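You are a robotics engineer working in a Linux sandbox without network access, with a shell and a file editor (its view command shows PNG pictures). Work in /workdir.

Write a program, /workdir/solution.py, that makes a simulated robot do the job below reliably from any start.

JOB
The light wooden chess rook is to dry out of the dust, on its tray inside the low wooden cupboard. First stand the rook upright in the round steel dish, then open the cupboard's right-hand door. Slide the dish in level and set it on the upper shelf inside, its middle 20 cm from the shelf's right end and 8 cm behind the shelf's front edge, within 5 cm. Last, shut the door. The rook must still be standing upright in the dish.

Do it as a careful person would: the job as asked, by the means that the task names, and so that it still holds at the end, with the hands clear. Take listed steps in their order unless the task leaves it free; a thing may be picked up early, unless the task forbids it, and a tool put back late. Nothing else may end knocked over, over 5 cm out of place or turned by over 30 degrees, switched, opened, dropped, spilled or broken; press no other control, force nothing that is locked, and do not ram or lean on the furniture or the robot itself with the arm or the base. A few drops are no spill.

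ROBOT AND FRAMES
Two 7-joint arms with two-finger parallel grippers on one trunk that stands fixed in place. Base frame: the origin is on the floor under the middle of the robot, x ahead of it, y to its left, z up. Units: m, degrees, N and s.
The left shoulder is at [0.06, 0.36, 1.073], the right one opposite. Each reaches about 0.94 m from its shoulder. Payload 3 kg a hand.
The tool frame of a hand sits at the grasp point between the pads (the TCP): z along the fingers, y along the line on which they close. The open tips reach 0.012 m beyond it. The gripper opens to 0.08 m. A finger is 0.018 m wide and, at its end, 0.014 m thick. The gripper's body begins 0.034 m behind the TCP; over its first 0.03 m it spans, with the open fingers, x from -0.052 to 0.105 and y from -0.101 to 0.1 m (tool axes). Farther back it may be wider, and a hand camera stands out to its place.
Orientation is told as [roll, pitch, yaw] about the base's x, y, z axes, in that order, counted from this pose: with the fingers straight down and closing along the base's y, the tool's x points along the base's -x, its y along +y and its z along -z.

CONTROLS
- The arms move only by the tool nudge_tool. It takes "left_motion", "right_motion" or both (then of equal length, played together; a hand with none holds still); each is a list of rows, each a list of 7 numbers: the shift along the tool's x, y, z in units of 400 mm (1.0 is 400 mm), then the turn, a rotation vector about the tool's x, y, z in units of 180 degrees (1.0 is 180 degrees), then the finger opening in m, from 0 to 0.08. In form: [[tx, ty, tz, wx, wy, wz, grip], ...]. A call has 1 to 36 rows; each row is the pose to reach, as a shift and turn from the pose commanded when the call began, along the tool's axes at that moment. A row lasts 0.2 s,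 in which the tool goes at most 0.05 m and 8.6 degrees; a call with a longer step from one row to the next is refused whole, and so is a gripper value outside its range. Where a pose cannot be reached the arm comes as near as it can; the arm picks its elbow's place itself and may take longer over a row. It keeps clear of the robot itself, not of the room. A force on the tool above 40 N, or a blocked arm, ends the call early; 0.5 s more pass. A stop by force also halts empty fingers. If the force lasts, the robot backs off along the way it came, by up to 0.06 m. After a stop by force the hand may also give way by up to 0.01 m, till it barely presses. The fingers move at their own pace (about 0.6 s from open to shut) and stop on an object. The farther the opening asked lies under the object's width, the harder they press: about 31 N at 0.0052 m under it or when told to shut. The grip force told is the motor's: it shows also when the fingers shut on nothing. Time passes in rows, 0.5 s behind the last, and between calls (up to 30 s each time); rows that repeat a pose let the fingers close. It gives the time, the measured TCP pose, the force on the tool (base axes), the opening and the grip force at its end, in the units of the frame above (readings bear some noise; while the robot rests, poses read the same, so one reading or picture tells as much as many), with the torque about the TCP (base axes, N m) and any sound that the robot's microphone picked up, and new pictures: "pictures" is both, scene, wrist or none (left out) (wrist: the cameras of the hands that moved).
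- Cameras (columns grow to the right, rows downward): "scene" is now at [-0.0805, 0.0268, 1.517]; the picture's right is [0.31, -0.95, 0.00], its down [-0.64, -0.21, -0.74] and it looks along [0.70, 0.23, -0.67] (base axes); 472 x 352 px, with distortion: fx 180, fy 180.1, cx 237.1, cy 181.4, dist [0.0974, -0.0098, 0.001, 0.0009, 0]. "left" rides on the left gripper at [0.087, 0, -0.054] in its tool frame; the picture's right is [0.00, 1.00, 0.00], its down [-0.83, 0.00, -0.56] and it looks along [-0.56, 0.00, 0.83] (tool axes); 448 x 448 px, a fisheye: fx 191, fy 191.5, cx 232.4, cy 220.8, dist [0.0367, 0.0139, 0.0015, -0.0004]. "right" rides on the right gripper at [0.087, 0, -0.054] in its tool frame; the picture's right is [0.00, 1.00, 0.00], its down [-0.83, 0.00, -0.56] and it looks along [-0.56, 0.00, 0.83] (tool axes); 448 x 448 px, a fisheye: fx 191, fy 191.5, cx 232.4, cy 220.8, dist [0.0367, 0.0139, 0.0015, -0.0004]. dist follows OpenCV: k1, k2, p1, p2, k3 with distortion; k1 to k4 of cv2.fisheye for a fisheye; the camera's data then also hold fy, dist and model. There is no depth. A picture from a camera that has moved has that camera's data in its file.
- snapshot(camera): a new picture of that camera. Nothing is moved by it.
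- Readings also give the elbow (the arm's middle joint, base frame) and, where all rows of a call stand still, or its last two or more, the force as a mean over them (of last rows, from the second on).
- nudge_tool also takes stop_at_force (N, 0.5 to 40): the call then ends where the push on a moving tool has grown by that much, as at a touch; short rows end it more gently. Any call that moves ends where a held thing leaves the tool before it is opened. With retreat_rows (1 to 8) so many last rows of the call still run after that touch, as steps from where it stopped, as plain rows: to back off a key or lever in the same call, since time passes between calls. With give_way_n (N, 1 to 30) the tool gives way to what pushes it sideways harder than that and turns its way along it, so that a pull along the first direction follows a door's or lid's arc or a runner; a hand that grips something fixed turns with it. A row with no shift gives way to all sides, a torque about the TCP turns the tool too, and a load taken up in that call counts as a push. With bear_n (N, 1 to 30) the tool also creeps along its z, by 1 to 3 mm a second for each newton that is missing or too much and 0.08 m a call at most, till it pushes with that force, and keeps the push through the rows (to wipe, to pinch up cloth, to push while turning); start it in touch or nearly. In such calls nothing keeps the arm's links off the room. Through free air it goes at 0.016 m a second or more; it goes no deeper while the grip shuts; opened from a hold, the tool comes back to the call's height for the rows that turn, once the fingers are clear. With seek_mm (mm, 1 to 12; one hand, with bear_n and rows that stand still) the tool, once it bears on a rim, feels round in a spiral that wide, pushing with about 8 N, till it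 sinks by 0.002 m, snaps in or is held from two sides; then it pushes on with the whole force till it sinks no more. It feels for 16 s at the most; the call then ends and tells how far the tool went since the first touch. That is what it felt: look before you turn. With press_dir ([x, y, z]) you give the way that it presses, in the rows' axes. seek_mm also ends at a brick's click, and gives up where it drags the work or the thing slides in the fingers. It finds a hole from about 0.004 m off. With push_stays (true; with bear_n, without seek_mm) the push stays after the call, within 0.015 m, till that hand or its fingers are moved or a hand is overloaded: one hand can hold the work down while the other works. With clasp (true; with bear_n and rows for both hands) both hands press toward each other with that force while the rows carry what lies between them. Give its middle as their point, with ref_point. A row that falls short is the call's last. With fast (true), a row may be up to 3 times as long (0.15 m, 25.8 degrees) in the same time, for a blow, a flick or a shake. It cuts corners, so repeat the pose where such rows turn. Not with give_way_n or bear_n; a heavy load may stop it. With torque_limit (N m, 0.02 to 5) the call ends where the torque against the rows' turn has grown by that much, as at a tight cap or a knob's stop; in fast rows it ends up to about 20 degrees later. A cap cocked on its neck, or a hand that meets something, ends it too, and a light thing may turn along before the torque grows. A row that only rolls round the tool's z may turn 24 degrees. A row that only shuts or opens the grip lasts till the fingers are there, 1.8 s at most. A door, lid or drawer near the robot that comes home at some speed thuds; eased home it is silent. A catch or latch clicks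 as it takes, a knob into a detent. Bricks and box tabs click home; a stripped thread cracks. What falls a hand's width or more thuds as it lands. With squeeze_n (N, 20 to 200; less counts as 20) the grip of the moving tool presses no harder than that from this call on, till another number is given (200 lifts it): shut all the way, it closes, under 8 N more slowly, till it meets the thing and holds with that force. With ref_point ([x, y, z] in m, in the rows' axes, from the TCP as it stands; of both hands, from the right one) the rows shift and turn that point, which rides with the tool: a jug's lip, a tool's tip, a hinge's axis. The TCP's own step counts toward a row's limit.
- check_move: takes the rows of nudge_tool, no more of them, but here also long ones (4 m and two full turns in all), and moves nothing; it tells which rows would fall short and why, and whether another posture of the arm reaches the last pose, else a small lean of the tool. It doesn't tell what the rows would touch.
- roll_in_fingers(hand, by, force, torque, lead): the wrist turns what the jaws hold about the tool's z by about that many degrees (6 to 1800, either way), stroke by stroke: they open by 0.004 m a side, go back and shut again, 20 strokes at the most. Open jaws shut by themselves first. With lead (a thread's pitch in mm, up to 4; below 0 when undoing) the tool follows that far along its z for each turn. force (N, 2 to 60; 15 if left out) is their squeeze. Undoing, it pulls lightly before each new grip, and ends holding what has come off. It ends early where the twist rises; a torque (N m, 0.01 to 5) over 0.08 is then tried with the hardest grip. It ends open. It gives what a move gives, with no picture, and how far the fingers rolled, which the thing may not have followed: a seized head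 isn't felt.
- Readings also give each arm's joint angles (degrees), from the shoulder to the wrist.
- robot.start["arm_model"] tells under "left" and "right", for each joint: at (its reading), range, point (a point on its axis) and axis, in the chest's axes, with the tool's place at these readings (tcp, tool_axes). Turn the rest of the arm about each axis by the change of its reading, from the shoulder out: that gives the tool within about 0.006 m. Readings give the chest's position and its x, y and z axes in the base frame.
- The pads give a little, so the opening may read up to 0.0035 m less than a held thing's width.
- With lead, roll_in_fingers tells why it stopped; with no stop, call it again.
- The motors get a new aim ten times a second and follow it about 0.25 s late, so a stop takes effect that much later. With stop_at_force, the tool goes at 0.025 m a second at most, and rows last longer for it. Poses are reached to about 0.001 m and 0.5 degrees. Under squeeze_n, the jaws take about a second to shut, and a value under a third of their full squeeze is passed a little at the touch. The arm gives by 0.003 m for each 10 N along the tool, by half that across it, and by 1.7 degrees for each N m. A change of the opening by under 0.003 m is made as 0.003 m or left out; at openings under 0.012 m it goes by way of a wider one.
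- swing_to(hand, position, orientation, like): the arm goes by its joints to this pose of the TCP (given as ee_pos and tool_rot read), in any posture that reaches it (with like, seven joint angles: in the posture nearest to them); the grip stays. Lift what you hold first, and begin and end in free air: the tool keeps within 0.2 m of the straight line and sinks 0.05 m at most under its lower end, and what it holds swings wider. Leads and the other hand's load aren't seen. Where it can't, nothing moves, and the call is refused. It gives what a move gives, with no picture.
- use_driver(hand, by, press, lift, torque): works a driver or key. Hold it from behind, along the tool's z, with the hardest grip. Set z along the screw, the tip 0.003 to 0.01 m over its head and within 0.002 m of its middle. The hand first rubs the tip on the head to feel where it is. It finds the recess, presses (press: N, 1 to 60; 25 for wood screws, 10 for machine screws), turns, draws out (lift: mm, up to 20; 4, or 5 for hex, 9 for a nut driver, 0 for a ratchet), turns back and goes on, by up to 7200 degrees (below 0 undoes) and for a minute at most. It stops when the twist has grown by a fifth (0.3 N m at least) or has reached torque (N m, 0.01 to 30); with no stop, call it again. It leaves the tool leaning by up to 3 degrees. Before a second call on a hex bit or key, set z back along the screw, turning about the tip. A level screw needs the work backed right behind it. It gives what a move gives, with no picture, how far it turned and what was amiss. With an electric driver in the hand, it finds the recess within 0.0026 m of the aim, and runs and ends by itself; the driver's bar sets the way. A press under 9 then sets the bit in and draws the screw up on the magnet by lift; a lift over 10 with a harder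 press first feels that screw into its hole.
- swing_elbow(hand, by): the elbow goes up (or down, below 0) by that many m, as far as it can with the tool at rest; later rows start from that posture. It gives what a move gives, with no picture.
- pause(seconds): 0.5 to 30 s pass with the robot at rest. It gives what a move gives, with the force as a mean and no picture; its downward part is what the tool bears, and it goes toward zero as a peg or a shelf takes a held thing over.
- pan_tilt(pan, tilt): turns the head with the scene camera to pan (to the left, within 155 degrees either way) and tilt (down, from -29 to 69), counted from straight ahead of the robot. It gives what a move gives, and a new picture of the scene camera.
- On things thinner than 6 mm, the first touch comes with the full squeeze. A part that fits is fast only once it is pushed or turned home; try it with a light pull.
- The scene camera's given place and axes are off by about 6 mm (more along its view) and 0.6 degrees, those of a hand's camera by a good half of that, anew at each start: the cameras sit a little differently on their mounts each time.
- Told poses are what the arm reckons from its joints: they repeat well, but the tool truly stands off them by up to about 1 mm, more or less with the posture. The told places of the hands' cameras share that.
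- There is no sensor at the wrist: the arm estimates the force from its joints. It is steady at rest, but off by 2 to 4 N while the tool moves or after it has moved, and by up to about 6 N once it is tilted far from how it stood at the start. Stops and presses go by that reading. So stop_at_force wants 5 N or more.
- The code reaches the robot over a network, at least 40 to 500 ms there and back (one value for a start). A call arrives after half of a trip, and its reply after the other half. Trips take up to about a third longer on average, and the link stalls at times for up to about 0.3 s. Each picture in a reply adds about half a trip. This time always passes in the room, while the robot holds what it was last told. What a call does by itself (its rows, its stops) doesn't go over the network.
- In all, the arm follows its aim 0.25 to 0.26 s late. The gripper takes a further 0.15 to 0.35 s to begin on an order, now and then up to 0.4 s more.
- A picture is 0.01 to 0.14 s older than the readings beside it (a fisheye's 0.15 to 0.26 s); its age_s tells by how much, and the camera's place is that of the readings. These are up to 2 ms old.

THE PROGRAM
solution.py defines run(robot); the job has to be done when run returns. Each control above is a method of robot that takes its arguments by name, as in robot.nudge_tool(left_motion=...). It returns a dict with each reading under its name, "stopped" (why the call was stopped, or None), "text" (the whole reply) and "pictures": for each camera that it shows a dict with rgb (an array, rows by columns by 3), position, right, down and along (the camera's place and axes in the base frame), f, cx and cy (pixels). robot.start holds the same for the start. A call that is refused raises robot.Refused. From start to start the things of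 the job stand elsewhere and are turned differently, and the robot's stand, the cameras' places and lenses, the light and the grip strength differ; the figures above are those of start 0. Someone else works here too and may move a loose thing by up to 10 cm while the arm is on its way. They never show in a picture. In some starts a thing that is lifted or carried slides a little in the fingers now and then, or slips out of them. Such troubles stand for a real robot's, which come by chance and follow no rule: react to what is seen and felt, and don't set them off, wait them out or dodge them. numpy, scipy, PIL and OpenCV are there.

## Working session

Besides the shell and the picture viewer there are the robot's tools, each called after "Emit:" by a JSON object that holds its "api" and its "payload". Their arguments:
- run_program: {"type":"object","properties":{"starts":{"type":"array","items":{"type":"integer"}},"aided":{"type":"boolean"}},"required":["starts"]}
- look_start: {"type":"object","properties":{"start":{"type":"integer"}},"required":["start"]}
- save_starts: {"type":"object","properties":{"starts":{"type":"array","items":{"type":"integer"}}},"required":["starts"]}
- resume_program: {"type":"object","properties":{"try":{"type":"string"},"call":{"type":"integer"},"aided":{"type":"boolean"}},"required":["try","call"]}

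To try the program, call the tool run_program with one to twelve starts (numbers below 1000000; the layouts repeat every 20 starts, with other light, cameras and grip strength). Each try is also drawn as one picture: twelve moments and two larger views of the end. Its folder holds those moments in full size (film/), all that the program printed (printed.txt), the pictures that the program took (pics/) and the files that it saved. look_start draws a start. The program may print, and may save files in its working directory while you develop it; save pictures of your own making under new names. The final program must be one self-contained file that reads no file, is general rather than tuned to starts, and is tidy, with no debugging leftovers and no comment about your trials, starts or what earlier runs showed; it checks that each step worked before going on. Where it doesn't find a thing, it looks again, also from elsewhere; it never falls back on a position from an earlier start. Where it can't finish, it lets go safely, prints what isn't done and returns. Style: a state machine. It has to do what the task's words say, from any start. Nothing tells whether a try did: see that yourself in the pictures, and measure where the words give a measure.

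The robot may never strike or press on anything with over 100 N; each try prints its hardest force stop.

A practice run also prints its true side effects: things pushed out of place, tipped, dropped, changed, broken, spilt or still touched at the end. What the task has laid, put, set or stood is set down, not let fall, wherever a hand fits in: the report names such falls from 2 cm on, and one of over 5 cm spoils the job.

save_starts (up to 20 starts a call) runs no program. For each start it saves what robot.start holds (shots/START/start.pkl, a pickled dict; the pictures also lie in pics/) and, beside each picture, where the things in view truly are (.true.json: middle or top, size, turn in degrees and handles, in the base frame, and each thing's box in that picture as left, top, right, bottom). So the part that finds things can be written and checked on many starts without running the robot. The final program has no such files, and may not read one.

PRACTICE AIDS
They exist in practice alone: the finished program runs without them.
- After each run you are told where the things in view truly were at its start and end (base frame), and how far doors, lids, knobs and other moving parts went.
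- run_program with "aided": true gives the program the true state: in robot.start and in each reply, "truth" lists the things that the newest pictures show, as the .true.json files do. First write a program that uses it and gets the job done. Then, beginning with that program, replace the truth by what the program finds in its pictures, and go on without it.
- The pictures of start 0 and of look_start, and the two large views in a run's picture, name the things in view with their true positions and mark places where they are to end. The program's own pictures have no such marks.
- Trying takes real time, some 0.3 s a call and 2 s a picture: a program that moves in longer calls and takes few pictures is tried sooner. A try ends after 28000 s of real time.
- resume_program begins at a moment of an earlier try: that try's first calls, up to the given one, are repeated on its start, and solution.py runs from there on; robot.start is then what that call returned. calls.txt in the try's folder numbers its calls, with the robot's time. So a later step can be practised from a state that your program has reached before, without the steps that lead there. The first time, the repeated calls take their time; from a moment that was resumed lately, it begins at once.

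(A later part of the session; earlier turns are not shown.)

Emit:
{"api": "run_program", "payload": {"starts": [26,46,66,86,28,48,68,88,106,126,146,166], "aided": true}}

```text
start 26: the program ran to its end; ended at 87 s after 46 calls; force stops 0; side effects: none; picture: runs/010_start26/film.png
truly, at the start (base frame, m): chess rook middle [0.58, 0.535, 0.828], turned 57.0 degrees; parts dish top [0.642, 0.437, 0.814], turned -45.0 degrees; right paint cupboard door middle [0.627, 0.309, 0.441], turned to 0.0 degrees (shut 0.0, open 108.0); steel parts dish middle [0.642, 0.437, 0.817], turned -45.0 degrees
truly, at the end (base frame, m): chess rook middle [0.634, 0.6, 0.828], turned 55.0 degrees; parts dish top [0.642, 0.437, 0.814], turned -45.0 degrees; right paint cupboard door middle [0.627, 0.309, 0.441], turned to 0.0 degrees (shut 0.0, open 108.0); steel parts dish middle [0.642, 0.437, 0.817], turned -45.0 degrees; sanding block middle [0.742, 0.643, 0.815], turned 35.0 degrees; spray bottle middle [0.841, 0.559, 0.935], turned -35.0 degrees; duster middle [0.479, 0.744, 0.803], its own corners [[0.254, 0.73, 0.803], [0.491, 0.518, 0.803], [0.703, 0.757, 0.804], [0.467, 0.967, 0.806]], 100% lying open; lid middle [0.785, 0.318, 0.863], turned -30.0 degrees; white paint pot middle [0.785, 0.318, 0.833], turned -30.0 degrees; water bottle middle [0.933, 0.453, 0.906], turned -45.0 degrees
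truly, parts that move: right paint cupboard door turns from 0 (shut) to 108 (open) degrees: 0 at the start, 0 to 0 on the way, 0 at the end

start 46: the program ran to its end; ended at 53 s after 33 calls; force stops 0; side effects: rook tipped; chess rook was let fall 5 cm into its place; picture: runs/010_start46/film.png
truly, at the start (base frame, m): chess rook middle [0.58, 0.535, 0.828], turned 57.0 degrees; parts dish top [0.642, 0.437, 0.814], turned -45.0 degrees; right paint cupboard door middle [0.626, 0.31, 0.441], turned to 0.0 degrees (shut 0.0, open 108.0); steel parts dish middle [0.642, 0.437, 0.817], turned -45.0 degrees; spray bottle trigger middle [0.811, 0.58, 1.025], turned to -0.0 degrees (shut 0.0, open 20.0); duster middle [0.479, 0.744, 0.803], its own corners [[0.254, 0.73, 0.803], [0.491, 0.519, 0.803], [0.703, 0.757, 0.804], [0.466, 0.967, 0.806]], 100% lying open; lid middle [0.785, 0.319, 0.863], turned -30.0 degrees
truly, at the end (base frame, m): chess rook middle [0.527, 0.582, 0.816], turned 36.0 degrees; parts dish top [0.642, 0.437, 0.814], turned -45.0 degrees; right paint cupboard door middle [0.626, 0.31, 0.441], turned to 0.0 degrees (shut 0.0, open 108.0); steel parts dish middle [0.642, 0.437, 0.817], turned -45.0 degrees; duster middle [0.479, 0.744, 0.803], its own corners [[0.254, 0.73, 0.803], [0.492, 0.519, 0.803], [0.703, 0.757, 0.804], [0.466, 0.967, 0.806]], 100% lying open; sanding block middle [0.742, 0.644, 0.815], turned 35.0 degrees; spray bottle trigger middle [0.811, 0.58, 1.025], turned to -0.0 degrees (shut 0.0, open 20.0); spray bottle middle [0.841, 0.559, 0.935], turned -35.0 degrees; lid middle [0.785, 0.319, 0.863], turned -30.0 degrees; white paint pot middle [0.785, 0.319, 0.833], turned -30.0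 degrees; water bottle middle [0.933, 0.453, 0.906], turned -45.0 degrees; lid middle [0.933, 0.453, 1.01], turned -45.0 degrees
truly, parts that move: right paint cupboard door turns from 0 (shut) to 108 (open) degrees: 0 at the start, 0 to 0 on the way, 0 at the end; spray bottle trigger turns from 0 (shut) to 20 (open) degrees: -0 at the start, -0 to -0 on the way, -0 at the end

start 66: the program ran to its end; ended at 72 s after 46 calls; force stops 0; side effects: none; picture: runs/010_start66/film.png
truly, at the start (base frame, m): chess rook middle [0.58, 0.535, 0.828], turned 57.0 degrees; parts dish top [0.642, 0.437, 0.814], turned -45.0 degrees; right paint cupboard door middle [0.627, 0.309, 0.441], turned to 0.0 degrees (shut 0.0, open 108.0); steel parts dish middle [0.642, 0.437, 0.817], turned -45.0 degrees; duster middle [0.479, 0.744, 0.803], its own corners [[0.254, 0.73, 0.803], [0.491, 0.518, 0.803], [0.703, 0.757, 0.804], [0.467, 0.967, 0.806]], 100% lying open; lid middle [0.785, 0.318, 0.863], turned -30.0 degrees
truly, at the end (base frame, m): chess rook middle [0.634, 0.6, 0.828], turned 56.0 degrees; parts dish top [0.642, 0.437, 0.814], turned -45.0 degrees; right paint cupboard door middle [0.627, 0.309, 0.441], turned to 0.0 degrees (shut 0.0, open 108.0); steel parts dish middle [0.642, 0.437, 0.817], turned -45.0 degrees; sanding block middle [0.742, 0.643, 0.815], turned 35.0 degrees; spray bottle middle [0.841, 0.559, 0.935], turned -35.0 degrees; spray bottle trigger middle [0.811, 0.58, 1.025], turned to -0.0 degrees (shut 0.0, open 20.0); duster middle [0.479, 0.744, 0.803], its own corners [[0.254, 0.73, 0.803], [0.491, 0.518, 0.803], [0.703, 0.757, 0.804], [0.467, 0.967, 0.806]], 100% lying open; lid middle [0.785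, 0.318, 0.863], turned -30.0 degrees; white paint pot middle [0.785, 0.318, 0.833], turned -30.0 degrees; water bottle middle [0.933, 0.453, 0.906], turned -45.0 degrees
truly, parts that move: right paint cupboard door turns from 0 (shut) to 108 (open) degrees: 0 at the start, 0 to 0 on the way, 0 at the end; spray bottle trigger turns from 0 (shut) to 20 (open) degrees: -0 at the start, -0 to -0 on the way, -0 at the end

start 86: the program ran to its end; ended at 88 s after 46 calls; force stops 0; side effects: none; picture: runs/010_start86/film.png
truly, at the start (base frame, m): chess rook middle [0.58, 0.535, 0.828], turned 57.0 degrees; parts dish top [0.642, 0.437, 0.814], turned -45.0 degrees; right paint cupboard door middle [0.626, 0.31, 0.441], turned to 0.0 degrees (shut 0.0, open 108.0); steel parts dish middle [0.642, 0.437, 0.817], turned -45.0 degrees; duster middle [0.479, 0.744, 0.803], its own corners [[0.254, 0.73, 0.803], [0.491, 0.519, 0.803], [0.703, 0.757, 0.804], [0.466, 0.967, 0.806]], 100% lying open; lid middle [0.785, 0.319, 0.863], turned -30.0 degrees; spray bottle trigger middle [0.811, 0.58, 1.025], turned to -0.0 degrees (shut 0.0, open 20.0); white paint pot middle [0.785, 0.319, 0.833], turned -30.0 degrees; sanding block middle [0.742, 0.644, 0.815], turned 35.0 degrees
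truly, at the end (base frame, m): chess rook middle [0.633, 0.602, 0.828], turned 50.0 degrees; parts dish top [0.642, 0.437, 0.814], turned -45.0 degrees; right paint cupboard door middle [0.626, 0.31, 0.441], turned to 0.0 degrees (shut 0.0, open 108.0); steel parts dish middle [0.642, 0.437, 0.817], turned -45.0 degrees; sanding block middle [0.742, 0.644, 0.815], turned 35.0 degrees; spray bottle middle [0.841, 0.559, 0.935], turned -35.0 degrees; duster middle [0.479, 0.744, 0.803], its own corners [[0.254, 0.73, 0.803], [0.491, 0.519, 0.803], [0.703, 0.757, 0.804], [0.466, 0.967, 0.806]], 100% lying open; lid middle [0.785, 0.319, 0.863], turned -30.0 degrees; white paint pot middle [0.785, 0.319, 0.833], turned -30.0 degrees; water bottle middle [0.933, 0.453, 0.906], turned -45.0 degrees
truly, parts that move: right paint cupboard door turns from 0 (shut) to 108 (open) degrees: 0 at the start, 0 to 0 on the way, 0 at the end; spray bottle trigger turns from 0 (shut) to 20 (open) degrees: -0 at the start, -0 to -0 on the way, -0 at the end

start 28: the program ran to its end; ended at 68 s after 46 calls; force stops 0; side effects: none; picture: runs/010_start28/film.png
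truly, at the start (base frame, m): chess rook middle [0.605, 0.737, 0.828], turned -106.0 degrees; parts dish top [0.732, 0.631, 0.814], turned 64.0 degrees; right paint cupboard door middle [0.662, 0.486, 0.441], turned to 0.0 degrees (shut 0.0, open 108.0); steel parts dish middle [0.732, 0.631, 0.817], turned 64.0 degrees; top paint cupboard shelf top [0.668, 0.774, 0.449], turned -45.0 degrees
truly, at the end (base frame, m): chess rook middle [0.67, 0.776, 0.828], turned -108.0 degrees; parts dish top [0.732, 0.631, 0.814], turned 64.0 degrees; right paint cupboard door middle [0.662, 0.486, 0.441], turned to 0.0 degrees (shut 0.0, open 108.0); steel parts dish middle [0.732, 0.631, 0.817], turned 64.0 degrees; sanding block middle [0.778, 0.82, 0.815], turned 35.0 degrees; spray bottle middle [0.877, 0.735, 0.935], turned -35.0 degrees; spray bottle trigger middle [0.847, 0.756, 1.025], turned to -0.0 degrees (shut 0.0, open 20.0); duster middle [0.515, 0.92, 0.803], its own corners [[0.289, 0.907, 0.803], [0.526, 0.695, 0.803], [0.739, 0.934, 0.804], [0.502, 1.144, 0.806]], 100% lying open; lid middle [0.82, 0.495, 0.863], turned -30.0 degrees; white paint pot middle [0.82, 0.495, 0.833], turned -30.0 degrees; water bottle middle [0.969, 0.629, 0.906], turned -45.0 degrees; lid middle [0.969, 0.629, 1.01], turned -45.0 degrees
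truly, parts that move: right paint cupboard door turns from 0 (shut) to 108 (open) degrees: 0 at the start, 0 to 0 on the way, 0 at the end; spray bottle trigger turns from 0 (shut) to 20 (open) degrees: -0 at the start, -0 to -0 on the way, -0 at the end

start 48: the program ran to its end; ended at 33 s after 25 calls; force stops 0; side effects: rook tipped; picture: runs/010_start48/film.png
truly, at the start (base frame, m): chess rook middle [0.605, 0.737, 0.828], turned -106.0 degrees; parts dish top [0.732, 0.632, 0.814], turned 64.0 degrees; right paint cupboard door middle [0.662, 0.486, 0.441], turned to 0.0 degrees (shut 0.0, open 108.0); steel parts dish middle [0.732, 0.632, 0.817], turned 64.0 degrees; duster middle [0.514, 0.92, 0.803], its own corners [[0.289, 0.907, 0.803], [0.526, 0.695, 0.803], [0.738, 0.934, 0.804], [0.502, 1.144, 0.806]], 100% lying open
truly, at the end (base frame, m): chess rook middle [0.639, 0.746, 0.814], turned -71.0 degrees; parts dish top [0.732, 0.632, 0.814], turned 64.0 degrees; right paint cupboard door middle [0.662, 0.486, 0.441], turned to 0.0 degrees (shut 0.0, open 108.0); steel parts dish middle [0.732, 0.632, 0.817], turned 64.0 degrees; sanding block middle [0.777, 0.821, 0.815], turned 35.0 degrees; duster middle [0.514, 0.92, 0.803], its own corners [[0.289, 0.907, 0.803], [0.526, 0.695, 0.803], [0.738, 0.934, 0.804], [0.502, 1.144, 0.806]], 100% lying open; spray bottle middle [0.877, 0.736, 0.935], turned -35.0 degrees; spray bottle trigger middle [0.846, 0.757, 1.025], turned to -0.0 degrees (shut 0.0, open 20.0); lid middle [0.82, 0.495, 0.863], turned -30.0 degrees; white paint pot middle [0.82, 0.495, 0.833], turned -30.0 degrees; water bottle middle [0.968, 0.63, 0.906], turned -45.0 degrees; lid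 middle [0.968, 0.63, 1.01], turned -45.0 degrees
truly, parts that move: right paint cupboard door turns from 0 (shut) to 108 (open) degrees: 0 at the start, 0 to 0 on the way, 0 at the end; spray bottle trigger turns from 0 (shut) to 20 (open) degrees: -0 at the start, -0 to -0 on the way, -0 at the end

start 68: the program ran to its end; ended at 34 s after 24 calls; force stops 0; side effects: rook tipped; picture: runs/010_start68/film.png
truly, at the start (base frame, m): chess rook middle [0.605, 0.737, 0.828], turned -106.0 degrees; parts dish top [0.732, 0.632, 0.814], turned 64.0 degrees; right paint cupboard door middle [0.662, 0.486, 0.441], turned to 0.0 degrees (shut 0.0, open 108.0); steel parts dish middle [0.732, 0.632, 0.817], turned 64.0 degrees; duster middle [0.514, 0.92, 0.803], its own corners [[0.289, 0.907, 0.803], [0.526, 0.695, 0.803], [0.738, 0.934, 0.804], [0.502, 1.144, 0.806]], 100% lying open
truly, at the end (base frame, m): chess rook middle [0.673, 0.749, 0.814], turned -73.0 degrees; parts dish top [0.732, 0.632, 0.814], turned 64.0 degrees; right paint cupboard door middle [0.662, 0.486, 0.441], turned to 0.0 degrees (shut 0.0, open 108.0); steel parts dish middle [0.732, 0.632, 0.817], turned 64.0 degrees; sanding block middle [0.777, 0.821, 0.815], turned 35.0 degrees; spray bottle middle [0.877, 0.736, 0.935], turned -35.0 degrees; spray bottle trigger middle [0.846, 0.757, 1.025], turned to -0.0 degrees (shut 0.0, open 20.0); duster middle [0.514, 0.92, 0.803], its own corners [[0.289, 0.907, 0.803], [0.526, 0.695, 0.803], [0.738, 0.934, 0.804], [0.502, 1.144, 0.806]], 100% lying open; lid middle [0.82, 0.495, 0.863], turned -30.0 degrees; white paint pot middle [0.82, 0.495, 0.833], turned -30.0 degrees; water bottle middle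 [0.968, 0.63, 0.906], turned -45.0 degrees; lid middle [0.968, 0.63, 1.01], turned -45.0 degrees
truly, parts that move: right paint cupboard door turns from 0 (shut) to 108 (open) degrees: 0 at the start, 0 to 0 on the way, 0 at the end; spray bottle trigger turns from 0 (shut) to 20 (open) degrees: -0 at the start, -0 to -0 on the way, -0 at the end

start 88: the program ran to its end; ended at 74 s after 46 calls; force stops 0; side effects: none; picture: runs/010_start88/film.png
truly, at the start (base frame, m): chess rook middle [0.605, 0.737, 0.828], turned -106.0 degrees; parts dish top [0.732, 0.631, 0.814], turned 64.0 degrees; right paint cupboard door middle [0.662, 0.486, 0.441], turned to 0.0 degrees (shut 0.0, open 108.0); steel parts dish middle [0.732, 0.631, 0.817], turned 64.0 degrees; duster middle [0.515, 0.92, 0.803], its own corners [[0.289, 0.907, 0.803], [0.526, 0.695, 0.803], [0.739, 0.934, 0.804], [0.502, 1.144, 0.806]], 100% lying open
truly, at the end (base frame, m): chess rook middle [0.67, 0.778, 0.828], turned -108.0 degrees; parts dish top [0.732, 0.631, 0.814], turned 64.0 degrees; right paint cupboard door middle [0.662, 0.486, 0.441], turned to 0.0 degrees (shut 0.0, open 108.0); steel parts dish middle [0.732, 0.631, 0.817], turned 64.0 degrees; sanding block middle [0.778, 0.82, 0.815], turned 35.0 degrees; spray bottle middle [0.877, 0.735, 0.935], turned -35.0 degrees; spray bottle trigger middle [0.847, 0.756, 1.025], turned to -0.0 degrees (shut 0.0, open 20.0); duster middle [0.515, 0.92, 0.803], its own corners [[0.289, 0.907, 0.803], [0.526, 0.695, 0.803], [0.739, 0.934, 0.804], [0.502, 1.144, 0.806]], 100% lying open; lid middle [0.82, 0.495, 0.863], turned -30.0 degrees; white paint pot middle [0.82, 0.495, 0.833],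 turned -30.0 degrees; water bottle middle [0.969, 0.629, 0.906], turned -45.0 degrees
truly, parts that move: right paint cupboard door turns from 0 (shut) to 108 (open) degrees: 0 at the start, 0 to 0 on the way, 0 at the end; spray bottle trigger turns from 0 (shut) to 20 (open) degrees: -0 at the start, -0 to -0 on the way, -0 at the end

start 106: the program ran to its end; ended at 83 s after 48 calls; force stops 0; side effects: none; picture: runs/010_start106/film.png
truly, at the start (base frame, m): chess rook middle [0.58, 0.535, 0.828], turned 57.0 degrees; parts dish top [0.642, 0.437, 0.814], turned -45.0 degrees; right paint cupboard door middle [0.627, 0.309, 0.441], turned to 0.0 degrees (shut 0.0, open 108.0); steel parts dish middle [0.642, 0.437, 0.817], turned -45.0 degrees
truly, at the end (base frame, m): chess rook middle [0.632, 0.601, 0.828], turned 54.0 degrees; parts dish top [0.642, 0.437, 0.814], turned -45.0 degrees; right paint cupboard door middle [0.627, 0.309, 0.441], turned to 0.0 degrees (shut 0.0, open 108.0); steel parts dish middle [0.642, 0.437, 0.817], turned -45.0 degrees; sanding block middle [0.742, 0.643, 0.815], turned 35.0 degrees; spray bottle middle [0.841, 0.559, 0.935], turned -35.0 degrees; spray bottle trigger middle [0.811, 0.58, 1.025], turned to -0.0 degrees (shut 0.0, open 20.0); duster middle [0.479, 0.744, 0.803], its own corners [[0.254, 0.73, 0.803], [0.491, 0.518, 0.803], [0.703, 0.757, 0.804], [0.467, 0.967, 0.806]], 100% lying open; lid middle [0.785, 0.318, 0.863], turned -30.0 degrees; white paint pot middle [0.785, 0.318, 0.833], turned -30.0 degrees; water bottle middle [0.933, 0.453, 0.906], turned -45.0 degrees
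truly, parts that move: right paint cupboard door turns from 0 (shut) to 108 (open) degrees: 0 at the start, 0 to 0 on the way, 0 at the end; spray bottle trigger turns from 0 (shut) to 20 (open) degrees: -0 at the start, -0 to -0 on the way, -0 at the end

start 126: the program ran to its end; ended at 78 s after 46 calls; force stops 0; side effects: none; picture: runs/010_start126/film.png
truly, at the start (base frame, m): chess rook middle [0.58, 0.535, 0.828], turned 57.0 degrees; parts dish top [0.642, 0.437, 0.814], turned -45.0 degrees; right paint cupboard door middle [0.626, 0.31, 0.441], turned to 0.0 degrees (shut 0.0, open 108.0); steel parts dish middle [0.642, 0.437, 0.817], turned -45.0 degrees; duster middle [0.479, 0.744, 0.803], its own corners [[0.254, 0.73, 0.803], [0.491, 0.519, 0.803], [0.703, 0.757, 0.804], [0.466, 0.967, 0.806]], 100% lying open; spray bottle trigger middle [0.811, 0.58, 1.025], turned to -0.0 degrees (shut 0.0, open 20.0)
truly, at the end (base frame, m): chess rook middle [0.634, 0.601, 0.828], turned 56.0 degrees; parts dish top [0.642, 0.437, 0.814], turned -45.0 degrees; right paint cupboard door middle [0.626, 0.31, 0.441], turned to 0.0 degrees (shut 0.0, open 108.0); steel parts dish middle [0.642, 0.437, 0.817], turned -45.0 degrees; sanding block middle [0.742, 0.644, 0.815], turned 35.0 degrees; spray bottle middle [0.841, 0.559, 0.935], turned -35.0 degrees; spray bottle trigger middle [0.811, 0.58, 1.025], turned to -0.0 degrees (shut 0.0, open 20.0); duster middle [0.479, 0.744, 0.803], its own corners [[0.254, 0.73, 0.803], [0.491, 0.519, 0.803], [0.703, 0.757, 0.804], [0.466, 0.967, 0.806]], 100% lying open; lid middle [0.785, 0.319, 0.863], turned -30.0 degrees; white paint pot middle [0.785, 0.319, 0.833],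 turned -30.0 degrees; water bottle middle [0.933, 0.453, 0.906], turned -45.0 degrees; lid middle [0.933, 0.453, 1.01], turned -45.0 degrees
truly, parts that move: right paint cupboard door turns from 0 (shut) to 108 (open) degrees: 0 at the start, 0 to 0 on the way, 0 at the end; spray bottle trigger turns from 0 (shut) to 20 (open) degrees: -0 at the start, -0 to -0 on the way, -0 at the end

start 146: the program ran to its end; ended at 71 s after 46 calls; force stops 0; side effects: none; picture: runs/010_start146/film.png
truly, at the start (base frame, m): chess rook middle [0.58, 0.535, 0.828], turned 57.0 degrees; parts dish top [0.642, 0.437, 0.814], turned -45.0 degrees; right paint cupboard door middle [0.626, 0.31, 0.441], turned to 0.0 degrees (shut 0.0, open 108.0); steel parts dish middle [0.642, 0.437, 0.817], turned -45.0 degrees; duster middle [0.479, 0.744, 0.803], its own corners [[0.254, 0.73, 0.803], [0.491, 0.519, 0.803], [0.703, 0.757, 0.804], [0.466, 0.967, 0.806]], 100% lying open
truly, at the end (base frame, m): chess rook middle [0.634, 0.604, 0.828], turned 56.0 degrees; parts dish top [0.642, 0.437, 0.814], turned -45.0 degrees; right paint cupboard door middle [0.626, 0.31, 0.441], turned to 0.0 degrees (shut 0.0, open 108.0); steel parts dish middle [0.642, 0.437, 0.817], turned -45.0 degrees; sanding block middle [0.742, 0.644, 0.815], turned 35.0 degrees; spray bottle middle [0.841, 0.559, 0.935], turned -35.0 degrees; spray bottle trigger middle [0.811, 0.58, 1.025], turned to -0.0 degrees (shut 0.0, open 20.0); duster middle [0.479, 0.744, 0.803], its own corners [[0.254, 0.73, 0.803], [0.491, 0.519, 0.803], [0.703, 0.757, 0.804], [0.466, 0.967, 0.806]], 100% lying open; lid middle [0.785, 0.319, 0.863], turned -30.0 degrees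; white paint pot middle [0.785, 0.319, 0.833], turned -30.0 degrees; water bottle middle [0.933, 0.453, 0.906], turned -45.0 degrees
truly, parts that move: right paint cupboard door turns from 0 (shut) to 108 (open) degrees: 0 at the start, 0 to 0 on the way, 0 at the end; spray bottle trigger turns from 0 (shut) to 20 (open) degrees: -0 at the start, -0 to -0 on the way, -0 at the end

start 166: the program ran to its end; ended at 44 s after 32 calls; force stops 0; side effects: rook tipped; chess rook was let fall 4 cm into its place; picture: runs/010_start166/film.png
truly, at the start (base frame, m): chess rook middle [0.58, 0.535, 0.828], turned 57.0 degrees; parts dish top [0.642, 0.437, 0.814], turned -45.0 degrees; right paint cupboard door middle [0.627, 0.309, 0.441], turned to 0.0 degrees (shut 0.0, open 108.0); steel parts dish middle [0.642, 0.437, 0.817], turned -45.0 degrees; duster middle [0.479, 0.744, 0.803], its own corners [[0.254, 0.73, 0.803], [0.491, 0.518, 0.803], [0.703, 0.757, 0.804], [0.467, 0.967, 0.806]], 100% lying open; lid middle [0.785, 0.318, 0.863], turned -30.0 degrees; white paint pot middle [0.785, 0.318, 0.833], turned -30.0 degrees
truly, at the end (base frame, m): chess rook middle [0.626, 0.54, 0.814], turned -153.0 degrees; parts dish top [0.642, 0.437, 0.814], turned -45.0 degrees; right paint cupboard door middle [0.627, 0.309, 0.441], turned to 0.0 degrees (shut 0.0, open 108.0); steel parts dish middle [0.642, 0.437, 0.817], turned -45.0 degrees; sanding block middle [0.742, 0.643, 0.815], turned 35.0 degrees; spray bottle middle [0.841, 0.559, 0.935], turned -35.0 degrees; spray bottle trigger middle [0.811, 0.58, 1.025], turned to -0.0 degrees (shut 0.0, open 20.0); duster middle [0.479, 0.744, 0.803], its own corners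 [[0.254, 0.73, 0.803], [0.491, 0.518, 0.803], [0.703, 0.757, 0.804], [0.467, 0.967, 0.806]], 100% lying open; lid middle [0.785, 0.318, 0.863], turned -30.0 degrees; white paint pot middle [0.785, 0.318, 0.833], turned -30.0 degrees; water bottle middle [0.933, 0.453, 0.906], turned -45.0 degrees
truly, parts that move: right paint cupboard door turns from 0 (shut) to 108 (open) degrees: 0 at the start, 0 to 0 on the way, 0 at the end; spray bottle trigger turns from 0 (shut) to 20 (open) degrees: -0 at the start, -0 to -0 on the way, -0 at the end
```

```bash
cd /workdir; for f in runs/010*/log.txt; do echo $f $(grep -c shut $f); grep -B1 -A4 'stopped' $f | sed 's/, (\[[^)]*)\]//' | cut -c1-150; done
```

```text
runs/010_start106/log.txt 5
shut [([0.579, 0.535, 0.828], 0) 8.1 [0.5802, 0.5353, 0.8493] 0.0244 18.4 
lift [([0.58, 0.535, 0.828], 0) 9.5 [0.5799, 0.5349, 0.8914] 0.0206 0.0 stopped in row 3 (left hand): the held thing left the tool; 
lost [([0.58, 0.535, 0.828], 0) 10.9 [0.58, 0.5349, 0.8911] 0.0206 0.0 
lost [([0.58, 0.535, 0.828], 0) 12.2 [0.58, 0.5349, 0.8911] 0.0206 0.0 
lost [([0.58, 0.535, 0.828], 0) 13.6 [0.58, 0.5349, 0.8911] 0.0206 0.0 
lost [([0.58, 0.535, 0.828], 0) 14.9 [0.58, 0.5349, 0.8911] 0.0206 0.1 
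runs/010_start126/log.txt 5
runs/010_start146/log.txt 5
runs/010_start166/log.txt 3
shut [([0.564, 0.529, 0.828], 0) 32.0 [0.5638, 0.5291, 0.8487] 0.0246 16.6 
lift [([0.593, 0.515, 0.815], 90) 33.2 [0.5641, 0.5292, 0.8912] 0.0186 0.1 stopped in row 3 (left hand): the held thing left the tool; 
lost [([0.626, 0.54, 0.814], 93) 34.3 [0.5641, 0.5292, 0.891] 0.0208 0.1 
lost [([0.626, 0.54, 0.814], 93) 35.3 [0.5641, 0.5292, 0.8911] 0.0208 0.1 
lost [([0.626, 0.54, 0.814], 93) 36.4 [0.5641, 0.5293, 0.8911] 0.0208 0.1 
lost [([0.626, 0.54, 0.814], 93) 37.4 [0.5641, 0.5292, 0.8911] 0.0208 0.1 
runs/010_start26/log.txt 5
runs/010_start28/log.txt 5
runs/010_start46/log.txt 3
lift [([0.559, 0.535, 0.837], 9) 38.9 [0.5631, 0.531, 0.8917] 0.0246 0.1 
carry [([0.527, 0.582, 0.816], 89) 39.6 [0.5678, 0.5352, 0.8906] 0.0206 0.1 stopped in row 1 (left hand): the held thing left the tool; 
lost [([0.527, 0.582, 0.816], 89) 40.9 [0.5677, 0.5349, 0.8909] 0.0206 0.0 
lost [([0.527, 0.582, 0.816], 89) 42.1 [0.5677, 0.5349, 0.8909] 0.0206 0.0 
lost [([0.527, 0.582, 0.816], 89) 43.3 [0.5677, 0.5349, 0.8909] 0.0206 0.0 
lost [([0.527, 0.582, 0.816], 89) 44.6 [0.5677, 0.5349, 0.8909] 0.0206 0.0 
runs/010_start48/log.txt 2
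shut [([0.605, 0.737, 0.828], 0) 7.4 [0.6049, 0.7374, 0.8496] 0.0244 18.8 
lift [([0.605, 0.737, 0.829], 1) 8.6 [0.6047, 0.737, 0.8913] 0.0215 0.1 stopped in row 3 (left hand): the held thing left the tool; 
lost [([0.605, 0.737, 0.828], 0) 9.7 [0.6047, 0.7371, 0.891] 0.0215 0.2 
lost [([0.605, 0.737, 0.828], 0) 10.7 [0.6047, 0.7371, 0.8911] 0.0215 0.0 
lost [([0.605, 0.737, 0.828], 0) 11.8 [0.6047, 0.7371, 0.891] 0.0215 0.0 
lost [([0.605, 0.737, 0.828], 0) 12.8 [0.6047, 0.7371, 0.8911] 0.0215 0.1 
--
shut [([0.605, 0.737, 0.828], 0) 20.4 [0.6057, 0.7374, 0.8484] 0.0244 17.8 
lift [([0.639, 0.746, 0.814], 93) 21.6 [0.605, 0.7368, 0.8909] 0.0206 0.0 stopped in row 3 (left hand): the held thing left the tool; 
lost [([0.639, 0.746, 0.814], 93) 22.7 [0.6051, 0.7369, 0.8908] 0.0206 0.0 
lost [([0.639, 0.746, 0.814], 93) 23.7 [0.6051, 0.7369, 0.8908] 0.0206 0.1 
lost [([0.639, 0.746, 0.814], 93) 24.8 [0.6051, 0.7368, 0.8908] 0.0206 0.1 
lost [([0.639, 0.746, 0.814], 93) 25.8 [0.6051, 0.7368, 0.8908] 0.0206 0.1 
runs/010_start66/log.txt 5
runs/010_start68/log.txt 2
lift [([0.669, 0.778, 0.87], 1) 21.5 [0.6688, 0.7779, 0.891] 0.0245 19.0 
carry [([0.674, 0.749, 0.814], 93) 22.9 [0.6004, 0.709, 0.8916] 0.0196 0.2 stopped in row 5 (left hand): the held thing left the tool; 
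lost [([0.673, 0.749, 0.814], 93) 23.9 [0.6002, 0.7091, 0.8916] 0.0196 0.0 
lost [([0.673, 0.749, 0.814], 93) 25.0 [0.6002, 0.7091, 0.8915] 0.0196 0.0 
lost [([0.673, 0.749, 0.814], 93) 26.1 [0.6002, 0.7091, 0.8916] 0.0196 0.2 
lost [([0.673, 0.749, 0.814], 93) 27.1 [0.6002, 0.7091, 0.8916] 0.0196 0.0 
runs/010_start86/log.txt 5
runs/010_start88/log.txt 5
```

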